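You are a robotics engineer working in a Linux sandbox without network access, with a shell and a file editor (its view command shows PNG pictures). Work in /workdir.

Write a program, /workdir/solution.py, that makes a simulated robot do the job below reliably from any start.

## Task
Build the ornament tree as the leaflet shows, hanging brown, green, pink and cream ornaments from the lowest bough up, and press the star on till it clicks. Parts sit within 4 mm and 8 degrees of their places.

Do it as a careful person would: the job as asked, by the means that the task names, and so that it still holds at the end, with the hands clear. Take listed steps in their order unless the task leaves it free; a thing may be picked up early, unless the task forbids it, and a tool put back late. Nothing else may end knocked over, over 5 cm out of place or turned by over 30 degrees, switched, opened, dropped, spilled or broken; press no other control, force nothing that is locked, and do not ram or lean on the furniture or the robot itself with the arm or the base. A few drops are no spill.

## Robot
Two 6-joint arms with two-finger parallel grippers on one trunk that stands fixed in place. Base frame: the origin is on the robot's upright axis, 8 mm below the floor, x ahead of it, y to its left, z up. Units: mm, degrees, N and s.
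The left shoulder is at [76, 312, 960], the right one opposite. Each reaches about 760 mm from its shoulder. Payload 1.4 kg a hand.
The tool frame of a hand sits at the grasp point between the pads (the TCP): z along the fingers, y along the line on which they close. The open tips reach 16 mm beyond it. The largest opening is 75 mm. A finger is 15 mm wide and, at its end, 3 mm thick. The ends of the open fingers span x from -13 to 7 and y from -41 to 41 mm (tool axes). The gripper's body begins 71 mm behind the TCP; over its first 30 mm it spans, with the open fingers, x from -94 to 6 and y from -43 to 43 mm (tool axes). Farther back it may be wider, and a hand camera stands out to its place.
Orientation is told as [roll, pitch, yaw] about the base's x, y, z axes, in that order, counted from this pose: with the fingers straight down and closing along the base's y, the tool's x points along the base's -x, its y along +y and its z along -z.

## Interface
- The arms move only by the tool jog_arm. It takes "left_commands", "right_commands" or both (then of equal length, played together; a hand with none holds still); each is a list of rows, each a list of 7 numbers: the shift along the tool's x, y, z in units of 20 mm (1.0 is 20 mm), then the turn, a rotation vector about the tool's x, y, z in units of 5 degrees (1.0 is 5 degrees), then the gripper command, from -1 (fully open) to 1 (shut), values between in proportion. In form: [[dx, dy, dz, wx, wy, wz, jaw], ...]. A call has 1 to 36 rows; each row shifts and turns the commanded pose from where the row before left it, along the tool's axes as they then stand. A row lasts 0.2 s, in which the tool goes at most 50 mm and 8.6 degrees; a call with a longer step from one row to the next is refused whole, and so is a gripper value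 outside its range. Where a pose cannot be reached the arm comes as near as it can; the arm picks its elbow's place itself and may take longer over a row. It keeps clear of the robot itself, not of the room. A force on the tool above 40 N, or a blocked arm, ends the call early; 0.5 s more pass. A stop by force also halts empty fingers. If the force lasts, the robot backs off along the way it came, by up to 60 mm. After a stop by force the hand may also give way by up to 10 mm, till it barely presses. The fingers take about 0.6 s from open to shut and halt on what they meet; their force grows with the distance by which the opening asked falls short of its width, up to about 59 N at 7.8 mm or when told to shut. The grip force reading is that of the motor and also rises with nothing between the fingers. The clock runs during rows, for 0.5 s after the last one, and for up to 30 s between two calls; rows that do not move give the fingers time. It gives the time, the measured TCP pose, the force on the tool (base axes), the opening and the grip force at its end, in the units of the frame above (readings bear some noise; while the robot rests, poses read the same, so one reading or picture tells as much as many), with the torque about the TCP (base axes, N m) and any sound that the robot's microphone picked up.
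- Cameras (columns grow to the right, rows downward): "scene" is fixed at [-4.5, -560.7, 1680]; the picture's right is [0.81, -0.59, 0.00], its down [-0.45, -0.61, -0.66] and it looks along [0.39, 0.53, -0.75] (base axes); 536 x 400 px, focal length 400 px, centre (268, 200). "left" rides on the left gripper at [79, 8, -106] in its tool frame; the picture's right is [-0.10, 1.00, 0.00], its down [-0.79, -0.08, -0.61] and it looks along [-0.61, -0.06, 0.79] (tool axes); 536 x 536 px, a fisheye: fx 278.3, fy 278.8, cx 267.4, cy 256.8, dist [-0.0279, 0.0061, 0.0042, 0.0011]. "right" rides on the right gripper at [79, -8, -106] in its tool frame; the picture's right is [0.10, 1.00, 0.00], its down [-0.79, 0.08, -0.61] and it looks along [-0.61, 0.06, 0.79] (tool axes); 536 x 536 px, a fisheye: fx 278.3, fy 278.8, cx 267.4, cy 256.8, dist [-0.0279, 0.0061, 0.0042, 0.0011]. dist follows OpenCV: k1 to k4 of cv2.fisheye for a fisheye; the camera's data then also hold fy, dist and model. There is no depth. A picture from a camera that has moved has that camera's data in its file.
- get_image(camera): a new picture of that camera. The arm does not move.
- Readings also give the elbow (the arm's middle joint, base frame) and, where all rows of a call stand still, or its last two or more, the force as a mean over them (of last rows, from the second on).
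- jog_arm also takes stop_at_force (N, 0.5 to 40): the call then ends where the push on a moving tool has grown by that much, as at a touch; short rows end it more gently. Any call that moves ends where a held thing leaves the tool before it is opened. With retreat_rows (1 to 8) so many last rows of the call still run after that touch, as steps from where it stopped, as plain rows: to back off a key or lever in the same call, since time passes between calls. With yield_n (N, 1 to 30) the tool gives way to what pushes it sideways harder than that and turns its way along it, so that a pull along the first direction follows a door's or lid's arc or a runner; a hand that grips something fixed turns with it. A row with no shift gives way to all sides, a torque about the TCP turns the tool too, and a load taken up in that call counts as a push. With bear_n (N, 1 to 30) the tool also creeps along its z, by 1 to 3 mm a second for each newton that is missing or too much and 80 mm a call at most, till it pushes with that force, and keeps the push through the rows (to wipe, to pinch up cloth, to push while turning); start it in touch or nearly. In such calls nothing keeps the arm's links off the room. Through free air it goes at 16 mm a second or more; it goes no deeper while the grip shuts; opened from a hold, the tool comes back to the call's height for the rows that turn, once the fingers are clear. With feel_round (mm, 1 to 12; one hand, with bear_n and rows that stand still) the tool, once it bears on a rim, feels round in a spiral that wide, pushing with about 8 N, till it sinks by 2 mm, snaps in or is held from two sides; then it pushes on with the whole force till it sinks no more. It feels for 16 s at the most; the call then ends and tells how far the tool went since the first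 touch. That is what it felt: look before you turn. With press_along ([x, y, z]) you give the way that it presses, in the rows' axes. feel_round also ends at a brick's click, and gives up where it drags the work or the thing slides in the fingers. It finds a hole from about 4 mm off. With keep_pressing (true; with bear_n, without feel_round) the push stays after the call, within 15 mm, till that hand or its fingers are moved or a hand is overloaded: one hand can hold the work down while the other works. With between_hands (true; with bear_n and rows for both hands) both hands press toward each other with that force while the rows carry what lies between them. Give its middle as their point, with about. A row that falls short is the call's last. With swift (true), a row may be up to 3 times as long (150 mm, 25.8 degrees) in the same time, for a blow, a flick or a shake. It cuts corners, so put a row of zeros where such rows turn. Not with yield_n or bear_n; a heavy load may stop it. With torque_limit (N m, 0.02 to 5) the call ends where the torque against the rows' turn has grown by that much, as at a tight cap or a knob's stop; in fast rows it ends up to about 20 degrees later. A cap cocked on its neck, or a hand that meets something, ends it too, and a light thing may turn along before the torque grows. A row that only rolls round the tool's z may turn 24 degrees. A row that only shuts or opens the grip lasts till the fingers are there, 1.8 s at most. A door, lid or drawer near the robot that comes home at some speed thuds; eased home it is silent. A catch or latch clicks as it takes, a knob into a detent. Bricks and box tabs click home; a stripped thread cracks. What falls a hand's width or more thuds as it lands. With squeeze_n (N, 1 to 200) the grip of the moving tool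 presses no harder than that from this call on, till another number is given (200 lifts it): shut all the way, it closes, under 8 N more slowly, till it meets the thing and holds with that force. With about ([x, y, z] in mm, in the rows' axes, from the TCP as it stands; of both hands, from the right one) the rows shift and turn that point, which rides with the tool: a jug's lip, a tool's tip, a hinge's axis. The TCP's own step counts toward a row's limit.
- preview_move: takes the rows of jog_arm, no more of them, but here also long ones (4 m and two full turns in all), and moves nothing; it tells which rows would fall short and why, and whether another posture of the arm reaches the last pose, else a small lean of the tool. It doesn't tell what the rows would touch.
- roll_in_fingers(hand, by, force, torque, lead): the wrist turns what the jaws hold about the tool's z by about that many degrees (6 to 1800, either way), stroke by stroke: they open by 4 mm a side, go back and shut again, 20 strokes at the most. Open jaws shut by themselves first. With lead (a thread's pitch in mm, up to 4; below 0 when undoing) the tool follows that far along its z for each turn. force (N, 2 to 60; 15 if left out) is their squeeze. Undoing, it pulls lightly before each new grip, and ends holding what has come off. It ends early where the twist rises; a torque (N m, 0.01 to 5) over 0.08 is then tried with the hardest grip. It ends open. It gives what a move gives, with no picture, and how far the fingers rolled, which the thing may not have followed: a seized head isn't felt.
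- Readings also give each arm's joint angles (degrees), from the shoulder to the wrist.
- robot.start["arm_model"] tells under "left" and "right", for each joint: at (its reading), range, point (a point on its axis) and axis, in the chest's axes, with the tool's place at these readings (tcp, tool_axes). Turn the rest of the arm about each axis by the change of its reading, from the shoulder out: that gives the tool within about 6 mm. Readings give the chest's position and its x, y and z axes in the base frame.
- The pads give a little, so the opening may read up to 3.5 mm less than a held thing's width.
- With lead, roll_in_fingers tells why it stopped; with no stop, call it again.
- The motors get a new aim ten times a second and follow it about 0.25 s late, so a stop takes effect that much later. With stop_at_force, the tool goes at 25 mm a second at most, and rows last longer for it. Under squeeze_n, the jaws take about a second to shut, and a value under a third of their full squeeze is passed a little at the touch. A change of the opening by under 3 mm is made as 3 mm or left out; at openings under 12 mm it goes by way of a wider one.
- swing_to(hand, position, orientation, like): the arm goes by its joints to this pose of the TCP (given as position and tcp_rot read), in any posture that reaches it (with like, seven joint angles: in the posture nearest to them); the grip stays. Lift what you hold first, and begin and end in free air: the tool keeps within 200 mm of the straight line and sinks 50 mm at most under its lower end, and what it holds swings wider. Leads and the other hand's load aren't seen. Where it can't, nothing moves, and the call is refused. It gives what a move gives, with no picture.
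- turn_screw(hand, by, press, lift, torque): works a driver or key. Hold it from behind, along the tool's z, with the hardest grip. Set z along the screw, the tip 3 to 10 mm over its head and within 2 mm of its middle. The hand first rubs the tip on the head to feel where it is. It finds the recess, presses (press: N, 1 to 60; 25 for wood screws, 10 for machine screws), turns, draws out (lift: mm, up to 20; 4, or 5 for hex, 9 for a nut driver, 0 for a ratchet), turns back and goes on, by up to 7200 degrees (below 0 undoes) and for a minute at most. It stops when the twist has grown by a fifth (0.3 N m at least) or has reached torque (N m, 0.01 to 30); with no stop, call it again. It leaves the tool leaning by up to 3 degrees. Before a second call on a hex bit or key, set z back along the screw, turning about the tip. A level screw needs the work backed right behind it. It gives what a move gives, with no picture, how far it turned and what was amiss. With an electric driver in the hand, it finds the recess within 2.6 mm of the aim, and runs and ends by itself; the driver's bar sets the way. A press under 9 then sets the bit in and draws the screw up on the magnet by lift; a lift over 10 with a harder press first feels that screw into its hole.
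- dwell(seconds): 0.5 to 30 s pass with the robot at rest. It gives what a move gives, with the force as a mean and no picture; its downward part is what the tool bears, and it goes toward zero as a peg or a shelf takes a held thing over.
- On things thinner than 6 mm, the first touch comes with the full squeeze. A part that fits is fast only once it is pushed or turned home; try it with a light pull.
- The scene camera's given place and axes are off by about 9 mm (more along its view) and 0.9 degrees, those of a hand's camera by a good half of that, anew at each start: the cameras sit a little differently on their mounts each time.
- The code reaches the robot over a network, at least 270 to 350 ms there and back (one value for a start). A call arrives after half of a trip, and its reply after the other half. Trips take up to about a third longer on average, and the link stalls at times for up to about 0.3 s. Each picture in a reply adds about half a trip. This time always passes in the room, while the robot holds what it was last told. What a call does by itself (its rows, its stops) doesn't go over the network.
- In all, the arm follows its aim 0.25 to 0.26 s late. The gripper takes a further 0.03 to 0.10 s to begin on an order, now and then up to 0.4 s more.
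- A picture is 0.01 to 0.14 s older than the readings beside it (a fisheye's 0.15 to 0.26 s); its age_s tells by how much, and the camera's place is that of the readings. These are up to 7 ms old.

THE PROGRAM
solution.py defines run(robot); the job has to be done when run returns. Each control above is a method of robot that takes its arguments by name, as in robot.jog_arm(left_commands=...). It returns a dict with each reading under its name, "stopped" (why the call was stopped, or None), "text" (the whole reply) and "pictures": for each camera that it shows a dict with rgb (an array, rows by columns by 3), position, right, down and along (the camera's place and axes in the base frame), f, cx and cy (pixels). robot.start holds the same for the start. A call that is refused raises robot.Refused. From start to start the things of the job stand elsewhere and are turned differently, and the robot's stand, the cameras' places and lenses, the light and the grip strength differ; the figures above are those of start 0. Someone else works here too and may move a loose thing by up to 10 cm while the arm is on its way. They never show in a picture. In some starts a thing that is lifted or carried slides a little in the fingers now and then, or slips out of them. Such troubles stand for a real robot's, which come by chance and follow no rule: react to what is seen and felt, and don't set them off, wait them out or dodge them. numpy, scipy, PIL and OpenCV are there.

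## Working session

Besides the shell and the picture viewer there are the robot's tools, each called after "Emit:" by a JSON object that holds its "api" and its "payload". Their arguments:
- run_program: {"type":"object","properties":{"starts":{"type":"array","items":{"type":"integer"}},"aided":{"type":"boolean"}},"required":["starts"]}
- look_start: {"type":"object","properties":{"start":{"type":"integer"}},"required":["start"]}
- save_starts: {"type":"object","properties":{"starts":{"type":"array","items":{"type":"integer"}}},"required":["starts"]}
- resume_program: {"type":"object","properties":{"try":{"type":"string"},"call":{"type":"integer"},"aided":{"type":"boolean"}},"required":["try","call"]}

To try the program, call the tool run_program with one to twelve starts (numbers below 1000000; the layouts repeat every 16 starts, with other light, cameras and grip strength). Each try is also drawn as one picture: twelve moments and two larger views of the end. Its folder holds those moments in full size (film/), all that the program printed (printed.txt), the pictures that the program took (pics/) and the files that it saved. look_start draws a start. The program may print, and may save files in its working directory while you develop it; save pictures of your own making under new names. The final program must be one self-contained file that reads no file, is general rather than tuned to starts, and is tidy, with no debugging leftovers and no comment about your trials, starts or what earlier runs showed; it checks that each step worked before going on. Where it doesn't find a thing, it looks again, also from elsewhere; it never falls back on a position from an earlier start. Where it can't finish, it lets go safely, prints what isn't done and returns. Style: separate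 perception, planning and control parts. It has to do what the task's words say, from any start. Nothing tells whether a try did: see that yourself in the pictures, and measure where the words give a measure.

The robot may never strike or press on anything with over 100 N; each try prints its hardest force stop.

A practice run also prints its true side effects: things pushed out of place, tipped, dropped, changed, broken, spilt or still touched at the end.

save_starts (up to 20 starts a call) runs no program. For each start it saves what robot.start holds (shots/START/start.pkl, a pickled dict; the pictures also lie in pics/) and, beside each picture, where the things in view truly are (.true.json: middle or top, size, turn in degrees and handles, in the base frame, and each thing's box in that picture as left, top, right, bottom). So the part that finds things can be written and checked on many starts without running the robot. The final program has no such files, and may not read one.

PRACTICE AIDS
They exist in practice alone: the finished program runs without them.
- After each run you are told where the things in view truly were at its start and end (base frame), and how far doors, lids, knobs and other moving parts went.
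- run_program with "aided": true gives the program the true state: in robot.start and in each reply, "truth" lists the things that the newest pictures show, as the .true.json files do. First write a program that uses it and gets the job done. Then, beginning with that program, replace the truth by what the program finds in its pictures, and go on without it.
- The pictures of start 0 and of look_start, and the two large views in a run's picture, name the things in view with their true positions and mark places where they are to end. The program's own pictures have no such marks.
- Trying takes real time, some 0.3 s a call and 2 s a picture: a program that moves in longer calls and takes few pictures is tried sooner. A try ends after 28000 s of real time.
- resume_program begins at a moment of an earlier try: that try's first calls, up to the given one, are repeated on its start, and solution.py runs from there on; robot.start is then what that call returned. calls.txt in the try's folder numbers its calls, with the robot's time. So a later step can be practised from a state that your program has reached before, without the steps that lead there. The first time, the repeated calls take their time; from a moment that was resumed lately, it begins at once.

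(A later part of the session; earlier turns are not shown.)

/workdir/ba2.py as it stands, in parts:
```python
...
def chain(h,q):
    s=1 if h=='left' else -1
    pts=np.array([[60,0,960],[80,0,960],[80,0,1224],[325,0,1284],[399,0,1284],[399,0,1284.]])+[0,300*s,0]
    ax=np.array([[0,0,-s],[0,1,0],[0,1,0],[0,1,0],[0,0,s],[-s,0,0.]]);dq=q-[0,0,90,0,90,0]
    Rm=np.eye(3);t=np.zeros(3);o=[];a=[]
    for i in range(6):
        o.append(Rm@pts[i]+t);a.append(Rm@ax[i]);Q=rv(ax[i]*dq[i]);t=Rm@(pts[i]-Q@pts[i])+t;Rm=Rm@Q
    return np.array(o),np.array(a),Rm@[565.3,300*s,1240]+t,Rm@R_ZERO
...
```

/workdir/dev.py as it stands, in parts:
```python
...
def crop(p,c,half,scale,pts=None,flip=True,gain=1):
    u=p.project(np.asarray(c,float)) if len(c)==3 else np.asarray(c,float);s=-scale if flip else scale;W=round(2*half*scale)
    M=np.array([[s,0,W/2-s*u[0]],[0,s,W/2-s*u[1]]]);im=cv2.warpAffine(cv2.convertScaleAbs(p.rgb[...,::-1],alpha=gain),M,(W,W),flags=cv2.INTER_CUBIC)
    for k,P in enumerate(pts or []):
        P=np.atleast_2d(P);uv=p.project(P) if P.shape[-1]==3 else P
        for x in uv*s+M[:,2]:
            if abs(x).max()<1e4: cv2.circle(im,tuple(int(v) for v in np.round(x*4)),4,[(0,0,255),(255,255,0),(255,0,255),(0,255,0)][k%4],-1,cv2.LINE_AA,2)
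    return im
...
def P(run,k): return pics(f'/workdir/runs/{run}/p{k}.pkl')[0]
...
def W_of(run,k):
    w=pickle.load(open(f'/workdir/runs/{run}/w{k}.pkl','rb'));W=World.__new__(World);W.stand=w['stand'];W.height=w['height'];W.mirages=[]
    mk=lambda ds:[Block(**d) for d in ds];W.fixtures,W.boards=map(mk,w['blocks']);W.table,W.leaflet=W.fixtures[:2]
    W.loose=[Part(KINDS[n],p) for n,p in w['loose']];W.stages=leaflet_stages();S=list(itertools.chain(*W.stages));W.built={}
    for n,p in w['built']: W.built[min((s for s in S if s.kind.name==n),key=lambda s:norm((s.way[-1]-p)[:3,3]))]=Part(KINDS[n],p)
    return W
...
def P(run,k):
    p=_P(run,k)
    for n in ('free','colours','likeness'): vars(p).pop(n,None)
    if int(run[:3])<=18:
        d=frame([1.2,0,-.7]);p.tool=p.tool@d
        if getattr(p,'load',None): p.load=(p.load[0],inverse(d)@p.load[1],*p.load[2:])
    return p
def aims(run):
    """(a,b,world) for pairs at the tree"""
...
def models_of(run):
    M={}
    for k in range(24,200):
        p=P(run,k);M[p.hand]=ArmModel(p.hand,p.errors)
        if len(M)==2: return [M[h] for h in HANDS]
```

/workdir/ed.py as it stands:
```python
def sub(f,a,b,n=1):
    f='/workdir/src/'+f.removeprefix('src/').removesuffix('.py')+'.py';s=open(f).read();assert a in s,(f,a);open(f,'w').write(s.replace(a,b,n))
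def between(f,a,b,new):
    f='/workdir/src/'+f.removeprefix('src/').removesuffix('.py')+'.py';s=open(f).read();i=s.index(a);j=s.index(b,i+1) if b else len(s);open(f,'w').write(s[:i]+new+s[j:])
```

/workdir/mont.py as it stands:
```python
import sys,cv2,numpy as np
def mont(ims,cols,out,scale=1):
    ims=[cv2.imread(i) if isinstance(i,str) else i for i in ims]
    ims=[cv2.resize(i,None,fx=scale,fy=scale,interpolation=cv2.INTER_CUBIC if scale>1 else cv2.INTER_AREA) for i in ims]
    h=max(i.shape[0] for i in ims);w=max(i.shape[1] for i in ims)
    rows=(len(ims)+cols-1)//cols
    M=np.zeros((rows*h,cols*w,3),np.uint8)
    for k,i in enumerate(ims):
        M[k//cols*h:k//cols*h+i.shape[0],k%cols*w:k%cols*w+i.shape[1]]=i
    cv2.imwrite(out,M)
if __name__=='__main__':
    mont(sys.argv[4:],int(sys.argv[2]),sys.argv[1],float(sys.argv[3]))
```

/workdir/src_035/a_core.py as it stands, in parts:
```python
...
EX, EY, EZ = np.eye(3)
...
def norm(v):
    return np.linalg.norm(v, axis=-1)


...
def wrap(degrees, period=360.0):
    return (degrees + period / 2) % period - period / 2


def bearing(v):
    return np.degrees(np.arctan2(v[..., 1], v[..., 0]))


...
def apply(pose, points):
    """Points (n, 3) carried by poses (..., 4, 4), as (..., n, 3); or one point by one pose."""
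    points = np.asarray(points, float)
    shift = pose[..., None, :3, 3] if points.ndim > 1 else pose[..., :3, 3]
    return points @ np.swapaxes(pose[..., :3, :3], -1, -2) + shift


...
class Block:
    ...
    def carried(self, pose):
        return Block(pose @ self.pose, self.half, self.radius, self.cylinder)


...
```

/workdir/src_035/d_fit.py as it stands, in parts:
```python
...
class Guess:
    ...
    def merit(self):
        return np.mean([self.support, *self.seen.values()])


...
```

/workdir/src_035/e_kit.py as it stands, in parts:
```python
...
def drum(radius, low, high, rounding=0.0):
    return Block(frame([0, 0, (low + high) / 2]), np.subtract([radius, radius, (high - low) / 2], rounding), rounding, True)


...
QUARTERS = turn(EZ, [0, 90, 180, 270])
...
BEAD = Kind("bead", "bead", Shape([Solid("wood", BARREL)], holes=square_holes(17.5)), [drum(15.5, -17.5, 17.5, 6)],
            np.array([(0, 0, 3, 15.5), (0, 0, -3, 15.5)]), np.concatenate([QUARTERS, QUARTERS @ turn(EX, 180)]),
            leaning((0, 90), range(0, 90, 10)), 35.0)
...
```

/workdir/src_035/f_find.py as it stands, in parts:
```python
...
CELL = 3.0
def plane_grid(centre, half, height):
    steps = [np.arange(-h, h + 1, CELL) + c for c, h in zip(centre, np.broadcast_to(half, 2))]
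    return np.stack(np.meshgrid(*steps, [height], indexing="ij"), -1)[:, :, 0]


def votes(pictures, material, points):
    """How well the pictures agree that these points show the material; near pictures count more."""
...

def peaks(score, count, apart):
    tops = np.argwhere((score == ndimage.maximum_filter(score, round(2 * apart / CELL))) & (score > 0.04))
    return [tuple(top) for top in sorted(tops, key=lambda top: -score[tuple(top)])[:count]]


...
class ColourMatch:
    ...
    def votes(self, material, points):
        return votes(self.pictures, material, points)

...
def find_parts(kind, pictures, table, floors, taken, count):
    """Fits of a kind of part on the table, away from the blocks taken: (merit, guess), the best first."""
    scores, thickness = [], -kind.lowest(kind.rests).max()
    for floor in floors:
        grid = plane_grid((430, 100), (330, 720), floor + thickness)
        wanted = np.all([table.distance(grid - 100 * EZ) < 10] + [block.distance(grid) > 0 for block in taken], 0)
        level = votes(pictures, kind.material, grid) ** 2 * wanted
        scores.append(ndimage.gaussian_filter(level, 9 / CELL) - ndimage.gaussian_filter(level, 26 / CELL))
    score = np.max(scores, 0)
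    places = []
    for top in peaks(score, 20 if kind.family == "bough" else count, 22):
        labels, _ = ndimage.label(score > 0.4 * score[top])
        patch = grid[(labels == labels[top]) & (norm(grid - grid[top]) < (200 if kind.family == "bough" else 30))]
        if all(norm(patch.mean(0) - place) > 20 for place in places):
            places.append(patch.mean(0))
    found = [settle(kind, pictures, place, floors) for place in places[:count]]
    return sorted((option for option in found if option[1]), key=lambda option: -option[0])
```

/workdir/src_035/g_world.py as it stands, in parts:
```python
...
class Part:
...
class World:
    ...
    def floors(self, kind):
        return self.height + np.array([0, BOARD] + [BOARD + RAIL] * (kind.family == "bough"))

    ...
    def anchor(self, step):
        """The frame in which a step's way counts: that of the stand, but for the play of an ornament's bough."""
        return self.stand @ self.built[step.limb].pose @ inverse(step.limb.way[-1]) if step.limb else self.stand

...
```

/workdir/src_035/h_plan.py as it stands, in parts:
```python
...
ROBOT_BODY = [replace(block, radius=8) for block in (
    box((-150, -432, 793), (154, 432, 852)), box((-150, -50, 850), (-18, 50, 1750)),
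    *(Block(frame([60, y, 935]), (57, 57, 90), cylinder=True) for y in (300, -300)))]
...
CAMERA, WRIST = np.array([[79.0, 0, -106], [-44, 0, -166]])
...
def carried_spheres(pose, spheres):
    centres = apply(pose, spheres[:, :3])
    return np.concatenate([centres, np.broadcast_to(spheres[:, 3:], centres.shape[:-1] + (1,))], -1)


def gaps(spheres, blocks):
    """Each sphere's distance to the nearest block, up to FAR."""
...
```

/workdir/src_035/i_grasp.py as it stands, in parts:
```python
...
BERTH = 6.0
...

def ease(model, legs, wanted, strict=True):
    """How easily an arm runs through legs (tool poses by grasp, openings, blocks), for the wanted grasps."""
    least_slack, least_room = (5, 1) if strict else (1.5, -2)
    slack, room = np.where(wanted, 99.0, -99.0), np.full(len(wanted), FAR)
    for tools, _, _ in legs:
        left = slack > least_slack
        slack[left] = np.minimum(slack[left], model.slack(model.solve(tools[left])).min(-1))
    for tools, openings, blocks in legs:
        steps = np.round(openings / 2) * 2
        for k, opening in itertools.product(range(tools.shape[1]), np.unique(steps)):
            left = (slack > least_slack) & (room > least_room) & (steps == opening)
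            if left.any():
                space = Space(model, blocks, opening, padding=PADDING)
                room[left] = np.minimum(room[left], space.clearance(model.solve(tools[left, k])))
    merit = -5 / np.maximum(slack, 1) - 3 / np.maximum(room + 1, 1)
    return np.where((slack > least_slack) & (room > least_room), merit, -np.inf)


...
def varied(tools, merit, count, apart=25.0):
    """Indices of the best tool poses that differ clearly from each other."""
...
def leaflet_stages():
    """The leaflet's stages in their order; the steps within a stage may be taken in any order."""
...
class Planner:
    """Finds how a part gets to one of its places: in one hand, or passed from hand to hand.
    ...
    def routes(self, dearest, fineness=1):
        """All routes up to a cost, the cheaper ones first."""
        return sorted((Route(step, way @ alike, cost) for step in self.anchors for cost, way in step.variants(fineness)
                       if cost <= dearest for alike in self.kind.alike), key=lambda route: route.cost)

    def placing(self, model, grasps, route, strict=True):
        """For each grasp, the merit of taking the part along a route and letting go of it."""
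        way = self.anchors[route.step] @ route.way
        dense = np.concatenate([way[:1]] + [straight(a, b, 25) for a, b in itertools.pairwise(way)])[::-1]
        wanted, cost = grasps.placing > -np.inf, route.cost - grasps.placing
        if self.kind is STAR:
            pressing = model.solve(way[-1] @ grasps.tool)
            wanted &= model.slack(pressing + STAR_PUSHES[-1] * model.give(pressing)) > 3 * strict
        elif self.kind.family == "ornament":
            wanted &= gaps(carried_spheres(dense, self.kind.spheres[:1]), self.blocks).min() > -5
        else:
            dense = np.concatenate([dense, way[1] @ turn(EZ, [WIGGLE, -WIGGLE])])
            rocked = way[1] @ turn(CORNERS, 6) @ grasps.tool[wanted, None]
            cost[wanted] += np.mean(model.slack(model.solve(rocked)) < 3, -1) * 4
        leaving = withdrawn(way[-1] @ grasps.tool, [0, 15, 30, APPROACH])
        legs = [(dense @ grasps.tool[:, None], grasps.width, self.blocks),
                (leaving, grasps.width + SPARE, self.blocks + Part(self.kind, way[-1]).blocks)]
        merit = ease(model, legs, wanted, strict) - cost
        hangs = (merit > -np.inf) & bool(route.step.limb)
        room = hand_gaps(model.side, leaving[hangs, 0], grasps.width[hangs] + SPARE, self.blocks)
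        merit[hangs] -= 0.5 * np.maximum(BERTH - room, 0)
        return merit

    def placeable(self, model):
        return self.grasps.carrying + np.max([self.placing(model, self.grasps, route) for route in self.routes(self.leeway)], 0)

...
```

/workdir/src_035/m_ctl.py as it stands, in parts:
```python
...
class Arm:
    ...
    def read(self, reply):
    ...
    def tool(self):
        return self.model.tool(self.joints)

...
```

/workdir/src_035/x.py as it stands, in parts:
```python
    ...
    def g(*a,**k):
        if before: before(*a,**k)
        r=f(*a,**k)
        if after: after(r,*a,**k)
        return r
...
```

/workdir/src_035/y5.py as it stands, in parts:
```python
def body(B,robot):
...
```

View /workdir/v/a.png

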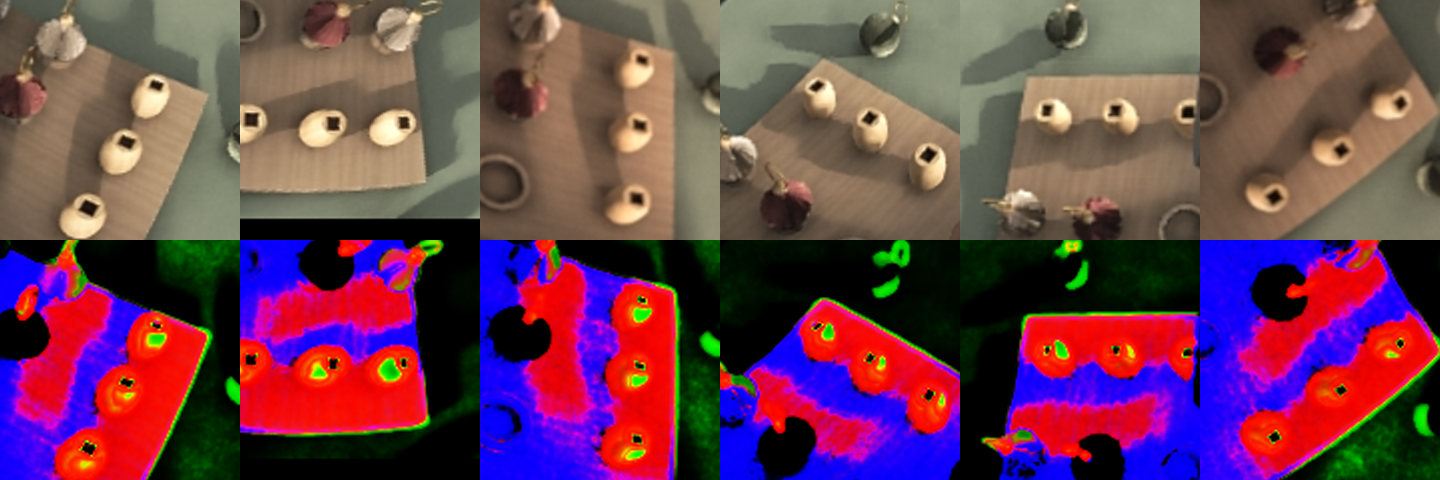

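```bash
cd /workdir && cat > /tmp/e.py <<'EOF'
from ed import *
sub('f_find','''        scores.append(ndimage.gaussian_filter(level, 9 / CELL) - ndimage.gaussian_filter(level, 26 / CELL))
''','''        scores.append(blobs(level, 9, 26))
        if kind.turned:
            # In warm light a board takes on the colour of the parts; their holes still stand out.
            holes = blobs(votes(pictures, "hole", grid + (kind.height - thickness) * EZ), 3, 9)
            scores[-1] += 2 * ndimage.gaussian_filter(level, 9 / CELL) * np.maximum(holes, 0)
''')
sub('f_find','''def peaks(''','''def blobs(level, size, surround):
    return ndimage.gaussian_filter(level, size / CELL) - ndimage.gaussian_filter(level, surround / CELL)


def peaks(''')
EOF
PYTHONPATH=. python3 /tmp/e.py; cat > t71.py <<'EOF'
exec(open('dev.py').read())
run='035_start80';W=W_of(run,1);n=len(glob.glob(f'runs/{run}/p[0-9]*.pkl'))
for k0 in (0,n-22,n-44,n-66):
    A=[P(run,k) for k in range(k0,k0+22)]
    print(k0,[(round(float(m),2),g.pose[:3,3].round().tolist()) for m,g in find_parts(BEAD,A,W.table,W.floors(BEAD),[drum(14,-250,0).carried(W.stand)],4)],flush=True)
EOF
timeout 300 python3 t71.py & grep -n -v -E "^ +[0-9]+ [lr] n|trip" runs/035_start86/log.txt | awk -F: '$1>255 && $1<470' | cut -c1-150; wait
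```

```text
256:   limb 0.56 [ 0.5  1.   0.2 -0.3  0.1 -0. ]
257:   limb 0.86 [ 0.3 -0.2 -0.  -0.3  1.9 -0.8]
258:shot 25 confirm 0.77 brown0.85 wood0.67 wire0.68 | 0.56 walnut0.56 | 0.89 fir0.92 wire0.78
259:   rivals [0.74 0.74 0.74] [ 0.  -3.7  0.6  2.5  1.8  1.4]
260:CONFIRM True
261:===== brown ball 604.3 177 05:25:13
266:shot 26 examine 0.01 brown0.02 wood0.00 wire0.00
267:   rivals [0.01 0.01 0.01 0.  ] [ 3.3  2.  -1.2 -0.  -1.1  0.2]
299:shot 27 examine 0.71 brown0.56 wood0.74 wire0.85
300:   rivals [0.71 0.71 0.43 0.71 0.71 0.71 0.44 0.71] [ -1.4   0.3   4.5   0.1   0.3 176. ]
301:PICK 1 -4.8 0 11.0 [44.] [-4.  2.  5.] [ 0.32  0.95 -0.  ] [ 0.63 -0.22 -0.75]
306:shot 28 sight 0.45 brown0.56 wood0.66 wire0.24
307:   rivals [0.48] [-0.5  3.8 -2.6  0.3  0.4  0.2]
313:PASS -4.2 [44.] [-0. -2. -2.] [ 0.99 -0.13 -0.03] [0.12 0.74 0.66]
317:   rivals [0.57 0.41 0.57 0.28 0.27] [-0.7 -0.2 -0.6  0.3  8.4  4.5]
318:   rivals [0.57 0.57 0.46 0.57] [ 0.   0.1 -0.1 -0.   0.8  0.5]
319:shot 29 hand_over 0.48 brown0.52 wood0.50 wire0.43 | 0.79 grey0.81
320:   inhand [-0.1 -0.5  0.7 -5.8  1.3 -7.5] discord [0.1 1.9 0.6]
323:shot 30 hand_over 0.66 brown0.77 wood0.41 wire0.56 | 0.74 grey0.76
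324:   inhand [ 0.3  1.  -0.1 -1.2 -0.4  0.7] discord [-1.1  1.6 -0.8]
331:PASS -2.9 [44.] [-1.  0.  3.] [0.13 0.99 0.01] [ 0.21 -0.02 -0.98]
338:   rivals [0.78 0.78 0.56 0.77 0.28] [ 0.2 -0.6  0.4  4.8 -8.1 -2.1]
339:   rivals [0.78 0.77 0.77 0.78] [ 0.1  0.   0.1  0.  -0.  -0. ]
340:shot 31 hand_over 0.78 brown0.66 wood0.67 wire0.90 | 0.64 grey0.66
341:   inhand [-0.7  0.1  1.6 -6.8 -0.5 -6.7] discord [-1.5 -2.  -3.3]
344:shot 32 hand_over 0.79 brown0.66 wood0.77 wire0.89 | 0.42 grey0.43
345:   inhand [ 0.3 -0.2 -0.4 -0.2 -0.5  0.3] discord [ 6.  -0.8  4.3]
350:ROUTE left 0.0
357:   rivals [0.19 0.11 0.1  0.1  0.19] [ 1.6  0.3 -1.6  1.3 -4.5 -1.7]
358:   rivals [0.18 0.19 0.16 0.17] [ 0.3 -0.2  0.5 -1.5 -1.6  9. ]
359:shot 33 LOST 
360:Trying again: the brown ball is not to be seen in the fingers.
368:   rivals [0.76 0.76 0.36 0.43 0.77] [ 0.8 -0.4 -2.9  2.2  0.6 -0.9]
369:   rivals [0.76 0.75 0.79 0.76] [  0.1  -0.2   0.  -80.3  49.2 152. ]
370:shot 34 hold_out 0.81 brown0.84 wood0.71 wire0.79 | 0.59 grey0.60
371:   inhand [   1.4   -0.     2.7  -40.4    0.3 -174.4] discord [2.2 2.7 0.1]
378:shot 35 square_up 0.76 wood0.68 walnut0.72 fir0.77 wire0.87
379:   rivals [0.38 0.38 0.38 0.38 0.29 0.3  0.3  0.75 0.75 0.75 0.75 0.76 0.44 0.3  0.28 0.3  0.38 0.39] [ 2.3 -4.   0.8  0.4 -0.  80.2]
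380:===== brown ball 924.0 262 05:32:33
381:ROUTE left 0.0
388:   rivals [0.2  0.18 0.14 0.2  0.18] [ 1.6 -0.   0.2  0.4 -2.1  0.5]
389:   rivals [0.2  0.2  0.15 0.2 ] [ 0.  -0.4 -0.1 -0.1  0.6  4.7]
390:shot 36 LOST 
391:Trying again: the brown ball is not to be seen in the fingers.
398:   rivals [0.79 0.78 0.32 0.79 0.43] [-0.6 -0.6  0.3 -1.2  0.2  6.2]
399:   rivals [0.79 0.79 0.69 0.79] [-0.  -0.1  0.  -0.1  0.1  0.3]
400:shot 37 hold_out 0.84 brown0.78 wood0.63 wire0.94 | 0.63 grey0.64
401:   inhand [ 0.6 -0.  -0.3 -1.7 -0.7 -6.1] discord [ 1.2  0.8 -0.7]
407:shot 38 square_up 0.75 wood0.63 walnut0.72 fir0.80 wire0.81
408:   rivals [0.35 0.33 0.27 0.27 0.4  0.74 0.74 0.74 0.74 0.74 0.6  0.32 0.28 0.35 0.34 0.34 0.34 0.34] [-0.8 -0.7  0.3  0.3 -0.1 80. ]
409:===== brown ball 1018.6 292 05:35:02
410:ROUTE left 0.0
417:   rivals [0.28 0.28 0.13 0.24 0.28] [ -0.1   0.   -2.4  -2.4  30.3 -17.6]
418:   rivals [0.28 0.27 0.17 0.28] [ 0.3 -0.5 -0.2  0.   0.5 -2.1]
419:shot 39 LOST 
420:Trying again: the brown ball is not to be seen in the fingers.
426:   rivals [0.8  0.8  0.4  0.46 0.33] [ 0.  -0.   0.  -0.6  1.1  1.7]
427:   rivals [0.8  0.8  0.49 0.8 ] [-0.   0.  -0.  -0.1  0.2  0.2]
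428:shot 40 hold_out 0.81 brown0.78 wood0.69 wire0.85 | 0.68 grey0.70
429:   inhand [-0.1  0.   0.2 -0.6  0.3 -2. ] discord [-0.1  2.7 -1.3]
430:NOWAY -1 [[47.0, -33.7, 136.8, 31.8, 116.1, 71.3], [87.5, 8.8, 131.2, -47.7, 126.6, -3.0]] [21. 23.]
437:shot 41 square_up 0.83 wood0.87 walnut0.79 fir0.82 wire0.75
438:   rivals [0.46 0.46 0.46 0.45 0.8  0.81 0.81 0.81 0.81 0.81 0.81 0.81 0.81 0.4  0.41 0.45 0.45 0.46] [-0.5  0.6 -1.   0.5  0.3 80.4]
439:===== brown ball 1111.5 340 05:38:30
440:ROUTE left 0.0
446:   rivals [0.26 0.19 0.14 0.26 0.26] [ 1.9 -0.1 -0.7  0.4 -0.2 -2.5]
447:   rivals [0.26 0.25 0.12 0.26] [ 0.2 -0.3 -0.  -0.  -0.1 -0.2]
448:shot 42 LOST 
449:Trying again: the brown ball is not to be seen in the fingers.
457:===== brown ball 1230.2 356 05:40:14
461:shot 43 examine 0.80 brown0.74 wood0.62 wire0.88
462:   rivals [0.45 0.35 0.3  0.31 0.76 0.49 0.6  0.6 ] [  8.4  -4.9   1.6 117.9 -45.  125.1]
463:PICK 1 -12.6 0 11.0 [44.] [-2.  4.  5.] [ 0.65  0.72 -0.26] [ 0.28 -0.54 -0.79]
467:shot 44 sight 0.83 brown0.82 wood0.63 wire0.85
468:   rivals [0.78] [-1.5  1.1  0.3  0.5 -0.1 -0.6]
0 [(0.42, [464.0, -160.0, 762.0]), (0.27, [521.0, 425.0, 766.0]), (0.1, [535.0, -183.0, 743.0]), (0.07, [581.0, -173.0, 743.0])]
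1059 [(0.45, [659.0, -140.0, 733.0]), (0.38, [512.0, 437.0, 737.0]), (0.08, [469.0, 631.0, 759.0]), (0.07, [532.0, -124.0, 768.0])]
1037 [(0.2, [648.0, -144.0, 739.0]), (0.09, [482.0, 646.0, 735.0]), (0.07, [449.0, 645.0, 768.0]), (0.01, [528.0, -107.0, 769.0])]
1015 [(0.44, [655.0, -137.0, 737.0]), (0.18, [508.0, 480.0, 733.0]), (0.05, [450.0, 637.0, 772.0]), (0.03, [527.0, -110.0, 768.0])]
```

```bash
cd /workdir && cat > /tmp/a.py <<'EOF'
exec(open('dev.py').read())
run='035_start86';ims=[]
for a,b,W,s in aims(run):
    if a.load[0]=='brown ball' and a.tool[0,3]<300:
        print(a.n,a.tool[:3,3],a.tool[:3,2],a.eye,b.eye,norm(b.eye-a.tool[:3,3]))
        if len(ims)<3: ims.append(np.vstack([crop(p,[268,268],268,0.85,[a.tool[:3,3]],gain=1.2) for p in (a,b)]))
cv2.imwrite('v/a.png',np.hstack(ims))
EOF
timeout 200 python3 /tmp/a.py; cat src/d_fit.py
```

```text
110 [199.61 160.73 801.04] [ 0.16  0.04 -0.99] [ 97.85 151.88 895.43] [252.45 -23.48 884.02] 208.83520493533305
118 [205.4  156.1  805.92] [ 0.2   0.03 -0.98] [ 99.81 147.48 896.03] [308.45  35.97 922.41] 196.51843024878426
126 [202.45 156.41 806.02] [ 0.18  0.   -0.98] [ 98.33 159.93 898.16] [220.48 -60.89 885.93] 232.22516362528106
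147 [201.7  154.3  802.27] [ 0.17  0.03 -0.99] [ 99.15 145.58 895.81] [ 99.09 -27.68 933.23] 246.56677183116915
155 [199.94 151.5  806.54] [ 0.18  0.02 -0.98] [ 95.9  147.09 898.74] [301.78 -23.99 954.22] 250.94909278806924
171 [198.93 151.02 807.26] [ 0.18  0.04 -0.98] [ 94.82 144.78 899.27] [305.8  -45.89 880.8 ] 235.79493477342606
176 [202.12 153.16 804.31] [ 0.16  0.04 -0.99] [100.56 144.16 898.9 ] [260.24 -33.25 904.95] 219.67740433676562
184 [199.33 159.1  806.21] [ 0.14  0.2  -0.97] [ 99.19 134.83 899.62] [213.99 -84.8  874.89] 253.80565381846668
192 [200.44 157.38 806.34] [ 0.15  0.18 -0.97] [ 99.89 138.17 900.49] [ 75.7  -41.69 949.34] 275.02331647099555
205 [201.22 157.49 808.35] [-0.1   0.34 -0.93] [135.9   82.32 905.44] [ 76.81 -69.32 911.4 ] 278.4566097305792
# =============================================================================
# Perception: fitting shapes to pictures
# =============================================================================

# How far (shift, turn) a picture's reckoned pose may be off.
EXACT, STEADY, ROAMING, OTHER_ARM = (0.01, 0.01), (0.7, 0.1), (1.5, 0.3), (2.0, 0.3)
AROUND = np.array([(1, 0), (0, 1), (-1, 0), (0, -1)])


class Solid:
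    """A convex piece of a shape."""

    def __init__(self, material, corners):
        hull = ConvexHull(corners)
        self.material, self.corners = material, hull.points[hull.vertices]
        self.planes = np.unique(hull.equations.round(4), axis=0)
        self.centre = (self.corners.min(0) + self.corners.max(0)) / 2
        self.radius = norm(self.corners - self.centre).max()

    def entry(self, eye, rays):
        """How far each ray goes before it enters; infinite if it passes by."""
        distance = np.full(len(rays), np.inf)
        near = np.flatnonzero(norm(np.cross(self.centre - eye, rays)) < self.radius)
        slope = rays[near] @ self.planes[:, :3].T + 1e-12
        crossing = -(self.planes[:, :3] @ eye + self.planes[:, 3]) / slope
        enter, leave = np.where(slope < 0, crossing, 0).max(1), np.where(slope > 0, crossing, np.inf).min(1)
        distance[near] = np.where(enter < leave, enter, np.inf)
        return distance


def silhouette(corners, eye, spacing):
    """Points on the outline of a convex piece, and the outward direction at each."""
    local = (corners - eye) @ axes_along(unit(corners - eye).mean(0))
    order = cv2.convexHull(np.float32(1000 * local[:, :2] / local[:, 2:]), returnPoints=False).ravel()
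    points, tangents = along_line(corners[np.r_[order, order[0]]], spacing)
    return points, unit(np.cross(tangents, points - eye))


@dataclass(eq=False)
class Shape:
    """How a thing looks: convex solids, gold wires, the rims of dark holes and upright creases."""

    solids: list
    wires: list = ()
    holes: list = ()
    creases: list = ()

    def solids_along(self, eye, rays):
        """The solids that any of the rays passes near."""
        toward, radii = np.array([solid.centre for solid in self.solids]) - eye, [solid.radius for solid in self.solids]
        return itertools.compress(self.solids, norm(np.cross(toward[:, None], rays)).min(1) < radii)

    def marks(self, eye, spacing):
        """(material, points, outward directions) of the lines that an eye could see."""
        marks = [(solid.material, *silhouette(solid.corners, eye, spacing)) for solid in self.solids if solid.material]
        for wire in self.wires:
            points, tangents = along_line(wire, spacing / 2)
            marks.append(("wire", points, unit(np.cross(tangents, points - eye))))
        for rim, other in zip(self.holes, self.holes[::-1]):
            points, outward = silhouette(rim, eye, spacing / 2)
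            beyond = eye + (points - eye) * (other[0, 2] - eye[2]) / (rim[0, 2] - eye[2])
            through = (abs(beyond[:, :2]).max(1) < other[0, 0]) & (other is not rim)
            marks.append(("edge", points[through], outward[through]))
            if angle(eye - rim.mean(0), rim.mean(0)) < 64 and through.mean() < 0.7:
                marks.append(("hole", points[~through], outward[~through]))
        for crease in self.creases:
            if abs(wrap(bearing(eye) - bearing(crease[0]))) < 33:
                points, tangents = along_line(crease, spacing)
                marks.append(("edge", points, unit(np.cross(tangents, points - eye))))
        return marks


@dataclass
class Guess:
    """A shape's supposed pose and its spread (shift, turn) along some axes; in shade, its colours count for less.

    Fitting tells what share of its lines were seen, in all and by material, and how much speaks for it.
    """

    shape: Shape
    pose: np.ndarray
    spread: tuple = (0.01,) * 6
    axes: np.ndarray = field(default_factory=lambda: np.eye(3))
    shade: float = 0.0
    support: float = 0.0
    seen: dict = field(default_factory=dict)
    evidence: float = 0.0

    @property
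    def merit(self):
        return np.mean([self.support, *self.seen.values()])


def hand_screen(picture):
    """The hand that took a picture: it hides things, and another camera can make out the ends of its fingers."""
    return Guess(Shape([Solid(*piece) for piece in hand_pieces(picture.hand, picture.opening)]), picture.tool)


def visible_marks(guess, guesses, picture):
    """A guess's marks that nothing hides and that stand out from what lies behind them."""
    eye = apply(inverse(guess.pose), picture.eye)
    for material, points, outward in guess.shape.marks(eye, np.clip(norm(eye) / 90, 1.3, 3.5)):
        beside = apply(guess.pose, points + 0.5 * outward)
        rays, depth = unit(beside - picture.eye), norm(beside - picture.eye)
        clear = (sample(picture.free, picture.project(beside)[:, None] + 2 * AROUND).min(1) > 0) & (depth > 35)
        nearest, leeway = np.full(len(rays), np.inf), np.zeros(len(rays))
        for other in guesses if clear.any() else ():
            local = apply(inverse(other.pose), picture.eye), rays @ other.pose[:3, :3]
            for solid in other.shape.solids_along(*local):
                entry = solid.entry(*local)
                leeways = {solid.material or "grey": 60, "hole": -5, "edge": -18 if guess.shape.holes else -2}
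                leeway[entry < nearest] = leeways.get(material, 1)
                nearest = np.minimum(nearest, entry)
        clear &= nearest > depth + leeway
        if clear.any():
            yield material, points[clear], outward[clear]


def find_lines(picture, material, shade, pixels, across, scale, reach):
    """Offset (in pixels) and strength of the best edge or wire within reach on each search line."""
    half = np.clip(1.2 * scale + 1.3, 2, 10)
    span = int(2 * reach + 2 * half) + 8
    offsets = np.arange(-span, span + 1) / 2
    lines = pixels[:, None] + across[:, None] * offsets[:, None]
    aside = across[:, None, ::-1] * [0.7, -0.7]
    colours = (sample(picture.colours, lines + aside) + sample(picture.colours, lines - aside)) / 2

    def at(values, offset):
        return np.roll(values, -round(2 * offset), 1)

    if material == "wire":
        yellow = ndimage.gaussian_filter1d(colours @ YELLOW, max(scale, 0.8), 1)
        response = yellow - (at(yellow, half) + at(yellow, -half)) / 2
        rise = np.maximum(yellow - np.maximum(at(yellow, half), at(yellow, -half)), 0)
        strength = rise ** 2 / (rise ** 2 + 0.07 ** 2)
    else:
        step = at(colours, 1) - at(colours, -1)
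        response = norm(step - 0.55 * step.mean(-1, keepdims=True))
        contrast = response / (colours.mean(-1) + 0.5)
        strength = contrast ** 2 / (contrast ** 2 + 0.05 ** 2)
    if material in MATERIALS:
        like = sample(picture.likeness[material], lines) / 255
        inside, outside = (at(like, -1.5) + at(like, -2.5)) / 2, (at(like, 2) + at(like, 3)) / 2
        strength *= np.sqrt(np.maximum(inside, shade)) * (step.sum(-1) > 0 if material == "hole" else 1 - 0.75 * outside)
    free = sample(picture.free, lines) > 0
    before, after = at(response, -0.5), at(response, 0.5)
    strength *= (response > before) & (response >= after) & at(free, 2.5) & at(free, -2.5) & (abs(offsets) <= reach)
    best = np.arange(len(pixels)), (strength * np.exp(-(offsets / reach) ** 2)).argmax(1)
    shift = (after - before)[best] / (4 * (2 * response - before - after)[best] + 1e-9)
    return offsets[best[1]] + np.clip(shift, -0.25, 0.25), strength[best]


def fit(guesses, pictures, reach, wobble=STEADY, screens=()):
    """Moves the guesses till their lines lie on those of the pictures; gives each picture's corrected pose."""
    first, starts = 6 * len(guesses), [guess.pose for guess in guesses]
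    swell = first + 6 * len(pictures)
    # The state holds a twist for each guess and each picture, and by how much blur swells each outline.
    spreads = [*(guess.spread for guess in guesses), np.broadcast_to(wobble, (len(pictures), 2)).repeat(3),
               [0.1] * len(guesses) * len(pictures)]
    stiffness = np.diag(np.concatenate(spreads) ** -2.0)
    axes = linalg.block_diag(*(guess.axes for guess in guesses for _ in range(2)))
    stiffness[:first, :first] = axes @ stiffness[:first, :first] @ axes.T
    state, views = np.zeros(len(stiffness)), [picture.twin() for picture in pictures]
    reaches = np.repeat(np.geomspace(reach, 1.0, 2 + int(np.log2(reach))), 3)
    for round_, reach in enumerate(reaches):
        if round_ % 3 == 0:
            marks = [(g, v, *mark) for g, guess in enumerate(guesses) for v, view in enumerate(views)
                     for mark in visible_marks(guess, [*guesses, *screens], view)]
        normal, slope = stiffness.copy(), -stiffness @ state
        tally = [{} for _ in guesses]
        for g, v, material, points, outward in marks:
            pose, view = guesses[g].pose, views[v]
            places = apply(pose, points)
            pixels, by_place, by_camera = pixel_slopes(view, places)
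            along = (by_place @ np.cross(outward @ pose[:3, :3].T, places - view.eye)[..., None])[..., 0]
            across = unit(along[:, ::-1] * [-1, 1])
            scales = view.lens[0] / norm(places - view.eye)
            scale = np.median(scales)
            within = np.clip(reach * scale, 2.0, 40)
            miss, strength = find_lines(view, material, guesses[g].shade, pixels, across, scale, within)
            rows = np.zeros((len(miss), len(state)))
            by_shift = (across[:, None] @ by_place)[:, 0]
            rows[:, 6 * g:6 * g + 6] = np.hstack([by_shift, np.cross(np.radians(places - pose[:3, 3]), by_shift)])
            rows[:, first + 6 * v:first + 6 * v + 6] = (across[:, None] @ by_camera)[:, 0, :6]
            rows[:, swell + g * len(views) + v] = material not in ("wire", "hole", "edge")
            noise = np.hypot(0.65, ROUGHNESS.get(material, 0.15) * scales)
            weight = strength / (1 + (miss / np.maximum(within / 3, noise)) ** 2) / noise ** 2
            normal += rows.T @ (rows * weight[:, None])
            slope += rows.T @ (weight * miss)
            hits = (strength > 0.25) * np.exp(-0.3 * (miss / noise) ** 2)
            tally[g][material] = tally[g].get(material, 0) + np.array([hits.sum(), len(hits)])
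        state += np.linalg.solve(normal, slope)
        for g, guess in enumerate(guesses):
            guess.pose = nudged(starts[g], state[6 * g:6 * g + 6])
        for v, view in enumerate(views):
            view.move_to(nudged(pictures[v].pose, state[first + 6 * v:first + 6 * v + 6]))
        state[swell:] = 0
    for g, guess in enumerate(guesses):
        hits, count = sum(tally[g].values(), np.array([0, 5]))
        guess.support, guess.evidence = hits / count, hits - 0.3 * count
        guess.seen = {material: hits / (count + 3) for material, (hits, count) in tally[g].items() if material != "edge"}
    return views


def best_fit(rivals, pictures, reach, wobble=STEADY, screens=()):
    """The one of several guesses at the same thing that fits best."""
    for guess in rivals:
        fit([guess], pictures, reach, wobble, screens)
    return max(rivals, key=lambda guess: guess.merit)
```

View /workdir/v/a.png

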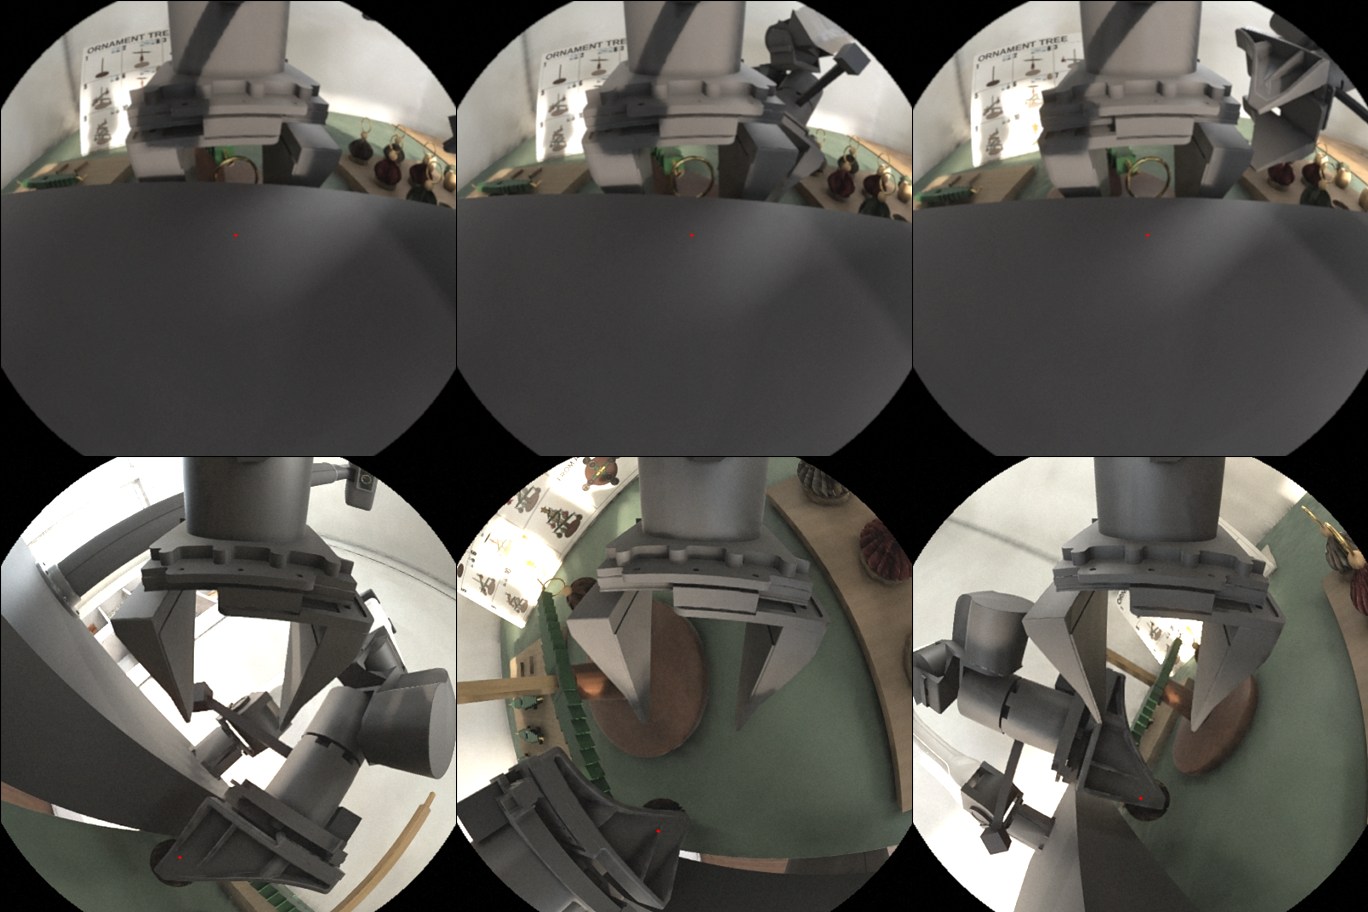

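```bash
cd /workdir && cat > t72.py <<'EOF'
exec(open('dev.py').read())
for run in sys.argv[1:]:
    M=models_of(run);W=W_of(run,1);R=np.random.default_rng(0);print(run,W.stand[:2,3],'built',round(wrap(bearing(W_of(run,2).stand[:3,0]),180)))
    for stand in W.stand@QUARTERS[:2]:
        blocks=W.blocks();o=[]
        for step in itertools.chain(*leaflet_stages()):
            if step.kind.family in ("bough", "ornament"):
                planner = Planner(M, {step: stand}, blocks, W.table, R)
                o.append(max(planner.placeable(model).max() for model in M))
                if step.limb and gaps(carried_spheres(stand @ step.way, step.kind.spheres), W.blocks()).min() < 0: o.append(-50)
            blocks = blocks + Part(step.kind, stand @ step.way[-1]).blocks
        print('  ',round(wrap(bearing(stand[:3,0]),180)),np.round(o,1),round(np.maximum(o,-10).sum()-40*o.count(-50),1),flush=True)
EOF
timeout 200 python3 t72.py 035_start86 > /tmp/o1 & timeout 200 python3 t72.py 032_start70 > /tmp/o2; wait; cat /tmp/o1 /tmp/o2
cat > /tmp/e.py <<'EOF'
from ed import *
sub('i_grasp','''        merit[hangs] -= 0.5 * np.maximum(BERTH - room, 0)
''','''        merit[hangs] -= 0.5 * np.maximum(BERTH - room, 0)
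''')
sub('i_grasp','''    merit = -5 / np.maximum(slack, 1) - 3 / np.maximum(room + 1, 1)
    return np.where((slack > least_slack) & (room > least_room), merit, -np.inf)
''','''    left = (slack > least_slack) & (room > least_room)
    left[left] = unobscured(legs[0][0][left]).all(-1)
    return np.where(left, -5 / np.maximum(slack, 1) - 3 / np.maximum(room + 1, 1), -np.inf)
''')
sub('i_grasp','''def ease(model, legs, wanted, strict=True):
    """How easily an arm runs through legs (tool poses by grasp, openings, blocks), for the wanted grasps."""''','''def unobscured(tools):
    """Whether the hand's camera can see its fingertips past the robot's body."""
    line = np.linspace([*CAMERA, 0], [0, 0, 0, 0], 12)
    return gaps(carried_spheres(tools, line), ROBOT_BODY).min(-1) > 0


def ease(model, legs, wanted, strict=True):
    """How easily an arm runs through legs (tool poses by grasp, openings, blocks), the first one by sight, for the wanted grasps."""''')
EOF
PYTHONPATH=. python3 /tmp/e.py; timeout 200 python3 t72.py 035_start86 > /tmp/o1 & timeout 200 python3 t72.py 032_start70 > /tmp/o2; wait; cat /tmp/o1 /tmp/o2
```

```text
035_start86 [330.51 203.21] built 18
   19 [-inf -0.7 -0.9 -5.4 -0.6 -0.7 -2.6 -0.6 -0.6 -2.6 -0.6 -0.6] -25.8
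   -71 [-inf -0.6 -0.7 -inf -0.6 -0.7 -2.8 -0.6 -0.6 -2.6 -0.7 -0.6] -30.4
032_start70 [486.07 213.54] built -70
   21 [-3.  -1.1 -0.6 -2.6 -0.6 -0.8 -2.6 -0.6 -0.8 -2.5 -0.7 -0.6] -16.5
   -69 [-2.7 -0.6 -0.8 -2.6 -0.6 -0.8 -2.6 -0.6 -0.6 -2.6 -0.9 -0.6] -16.1
035_start86 [330.51 203.21] built 18
   19 [-inf -0.7 -1.1 -5.4 -0.6 -0.7 -2.6 -0.6 -0.6 -2.6 -0.6 -0.6] -26.0
   -71 [-inf -0.6 -0.7 -inf -0.6 -0.7 -2.8 -0.6 -0.6 -2.6 -0.7 -0.6] -30.4
032_start70 [486.07 213.54] built -70
   21 [-3.  -1.1 -0.6 -2.6 -0.6 -0.8 -2.6 -0.6 -0.8 -2.5 -0.7 -0.6] -16.5
   -69 [-2.7 -0.6 -0.8 -2.6 -0.6 -0.8 -2.6 -0.6 -0.6 -2.6 -0.9 -0.6] -16.1
```

```bash
cd /workdir && cat > /tmp/b.py <<'EOF'
exec(open('dev.py').read())
run='035_start86';M=models_of(run);W=W_of(run,3);s=[s for s in W.stages[2] if s not in W.built][0]
pl=Planner(M,{s:W.anchor(s)},W.blocks(),W.table,np.random.default_rng(0))
for m in M:
  for r in pl.routes(0):
    me=pl.placing(m,pl.grasps,r)+pl.grasps.carrying;print(m.side,(me>-np.inf).sum())
    for k in varied(pl.grasps.tool,me,4):
        t=W.anchor(s)@r.way[0]@pl.grasps.tool[k];print('  ',round(me[k],2),t[:3,3].round(),t[:3,1],t[:3,2],apply(t,CAMERA).round(),gaps(carried_spheres(t,np.linspace([*CAMERA, 0], [0, 0, 0, 0], 12)),ROBOT_BODY).min().round())
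EOF
cat > /tmp/a.py <<'EOF'
exec(open('dev.py').read())
run='035_start80';W=W_of(run,1);n=len(glob.glob(f'runs/{run}/p[0-9]*.pkl'))
_s=settle
def settle(k,p,pl,f):
    r=_s(k,p,pl,f);print('  at',pl.round(),round(r[0],2),r[1] and r[1].pose[:3,3].round());return r
ims=[]
for k0 in (0,n-22):
    A=[P(run,k) for k in range(k0,k0+22)]
    find_parts(BEAD,A,W.table,W.floors(BEAD),[drum(14,-250,0).carried(W.stand)],4)
    print('true');settle(BEAD,A,np.array([551,-128,760.]),W.floors(BEAD));settle(BEAD,A,np.array([615,-116,760.]),W.floors(BEAD))
    g=plane_grid((500,-60),(180,180),W.height+18);ims+=[votes(A,'wood',g+15*EZ),votes(A,'hole',g+35*EZ)]
cv2.imwrite('v/a.png',cv2.resize(np.uint8(np.hstack(ims)*255),None,fx=2.5,fy=2.5))
EOF
timeout 200 python3 /tmp/b.py > /tmp/o1 & timeout 200 python3 /tmp/a.py; wait; cat /tmp/o1
```

```text
  at [523. 422. 760.] 0.27 [521. 425. 766.]
  at [ 483. -180.  760.] 0.42 [ 464. -160.  762.]
  at [ 605. -161.  760.] 0.07 [ 581. -173.  743.]
  at [ 558. -170.  760.] 0.1 [ 535. -183.  743.]
true
  at [ 551. -128.  760.] 0.07 [ 548. -149.  768.]
  at [ 615. -116.  760.] 0.23 [ 612. -139.  732.]
  at [ 550. -138.  760.] 0.07 [ 532. -124.  768.]
  at [512. 449. 760.] 0.38 [512. 437. 737.]
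  at [ 645. -138.  760.] 0.45 [ 659. -140.  733.]
  at [470. 652. 760.] 0.08 [469. 631. 759.]
true
  at [ 551. -128.  760.] 0.01 [ 527. -110.  768.]
  at [ 615. -116.  760.] 0.08 [ 596. -134.  738.]
1 5
   -0.68 [201. 159. 803.] [-0.49  0.86  0.16] [ 0.    0.19 -0.98] [132. 102. 899.] 2.0
   -1.22 [201. 159. 805.] [-0.25  0.96  0.09] [-0.01  0.09 -1.  ] [125. 130. 910.] 4.0
   -1.24 [202. 156. 805.] [ 0.96  0.23 -0.15] [-0.26  0.52 -0.82] [221. 167. 936.] 40.0
1 4
   -1.13 [201. 158. 807.] [-0.56  0.81  0.18] [-0.05  0.18 -0.98] [142.  95. 907.] 9.0
   -1.18 [201. 158. 802.] [ 0.94  0.33 -0.  ] [-0.19  0.53 -0.83] [200. 163. 935.] 39.0
   -1.55 [202. 158. 804.] [ 0.92  0.11 -0.37] [-0.38  0.44 -0.81] [248. 181. 925.] 40.0
   -2.92 [201. 159. 807.] [-0.31  0.95  0.06] [-0.03  0.06 -1.  ] [129. 129. 913.] 6.0
-1 0
-1 0
```

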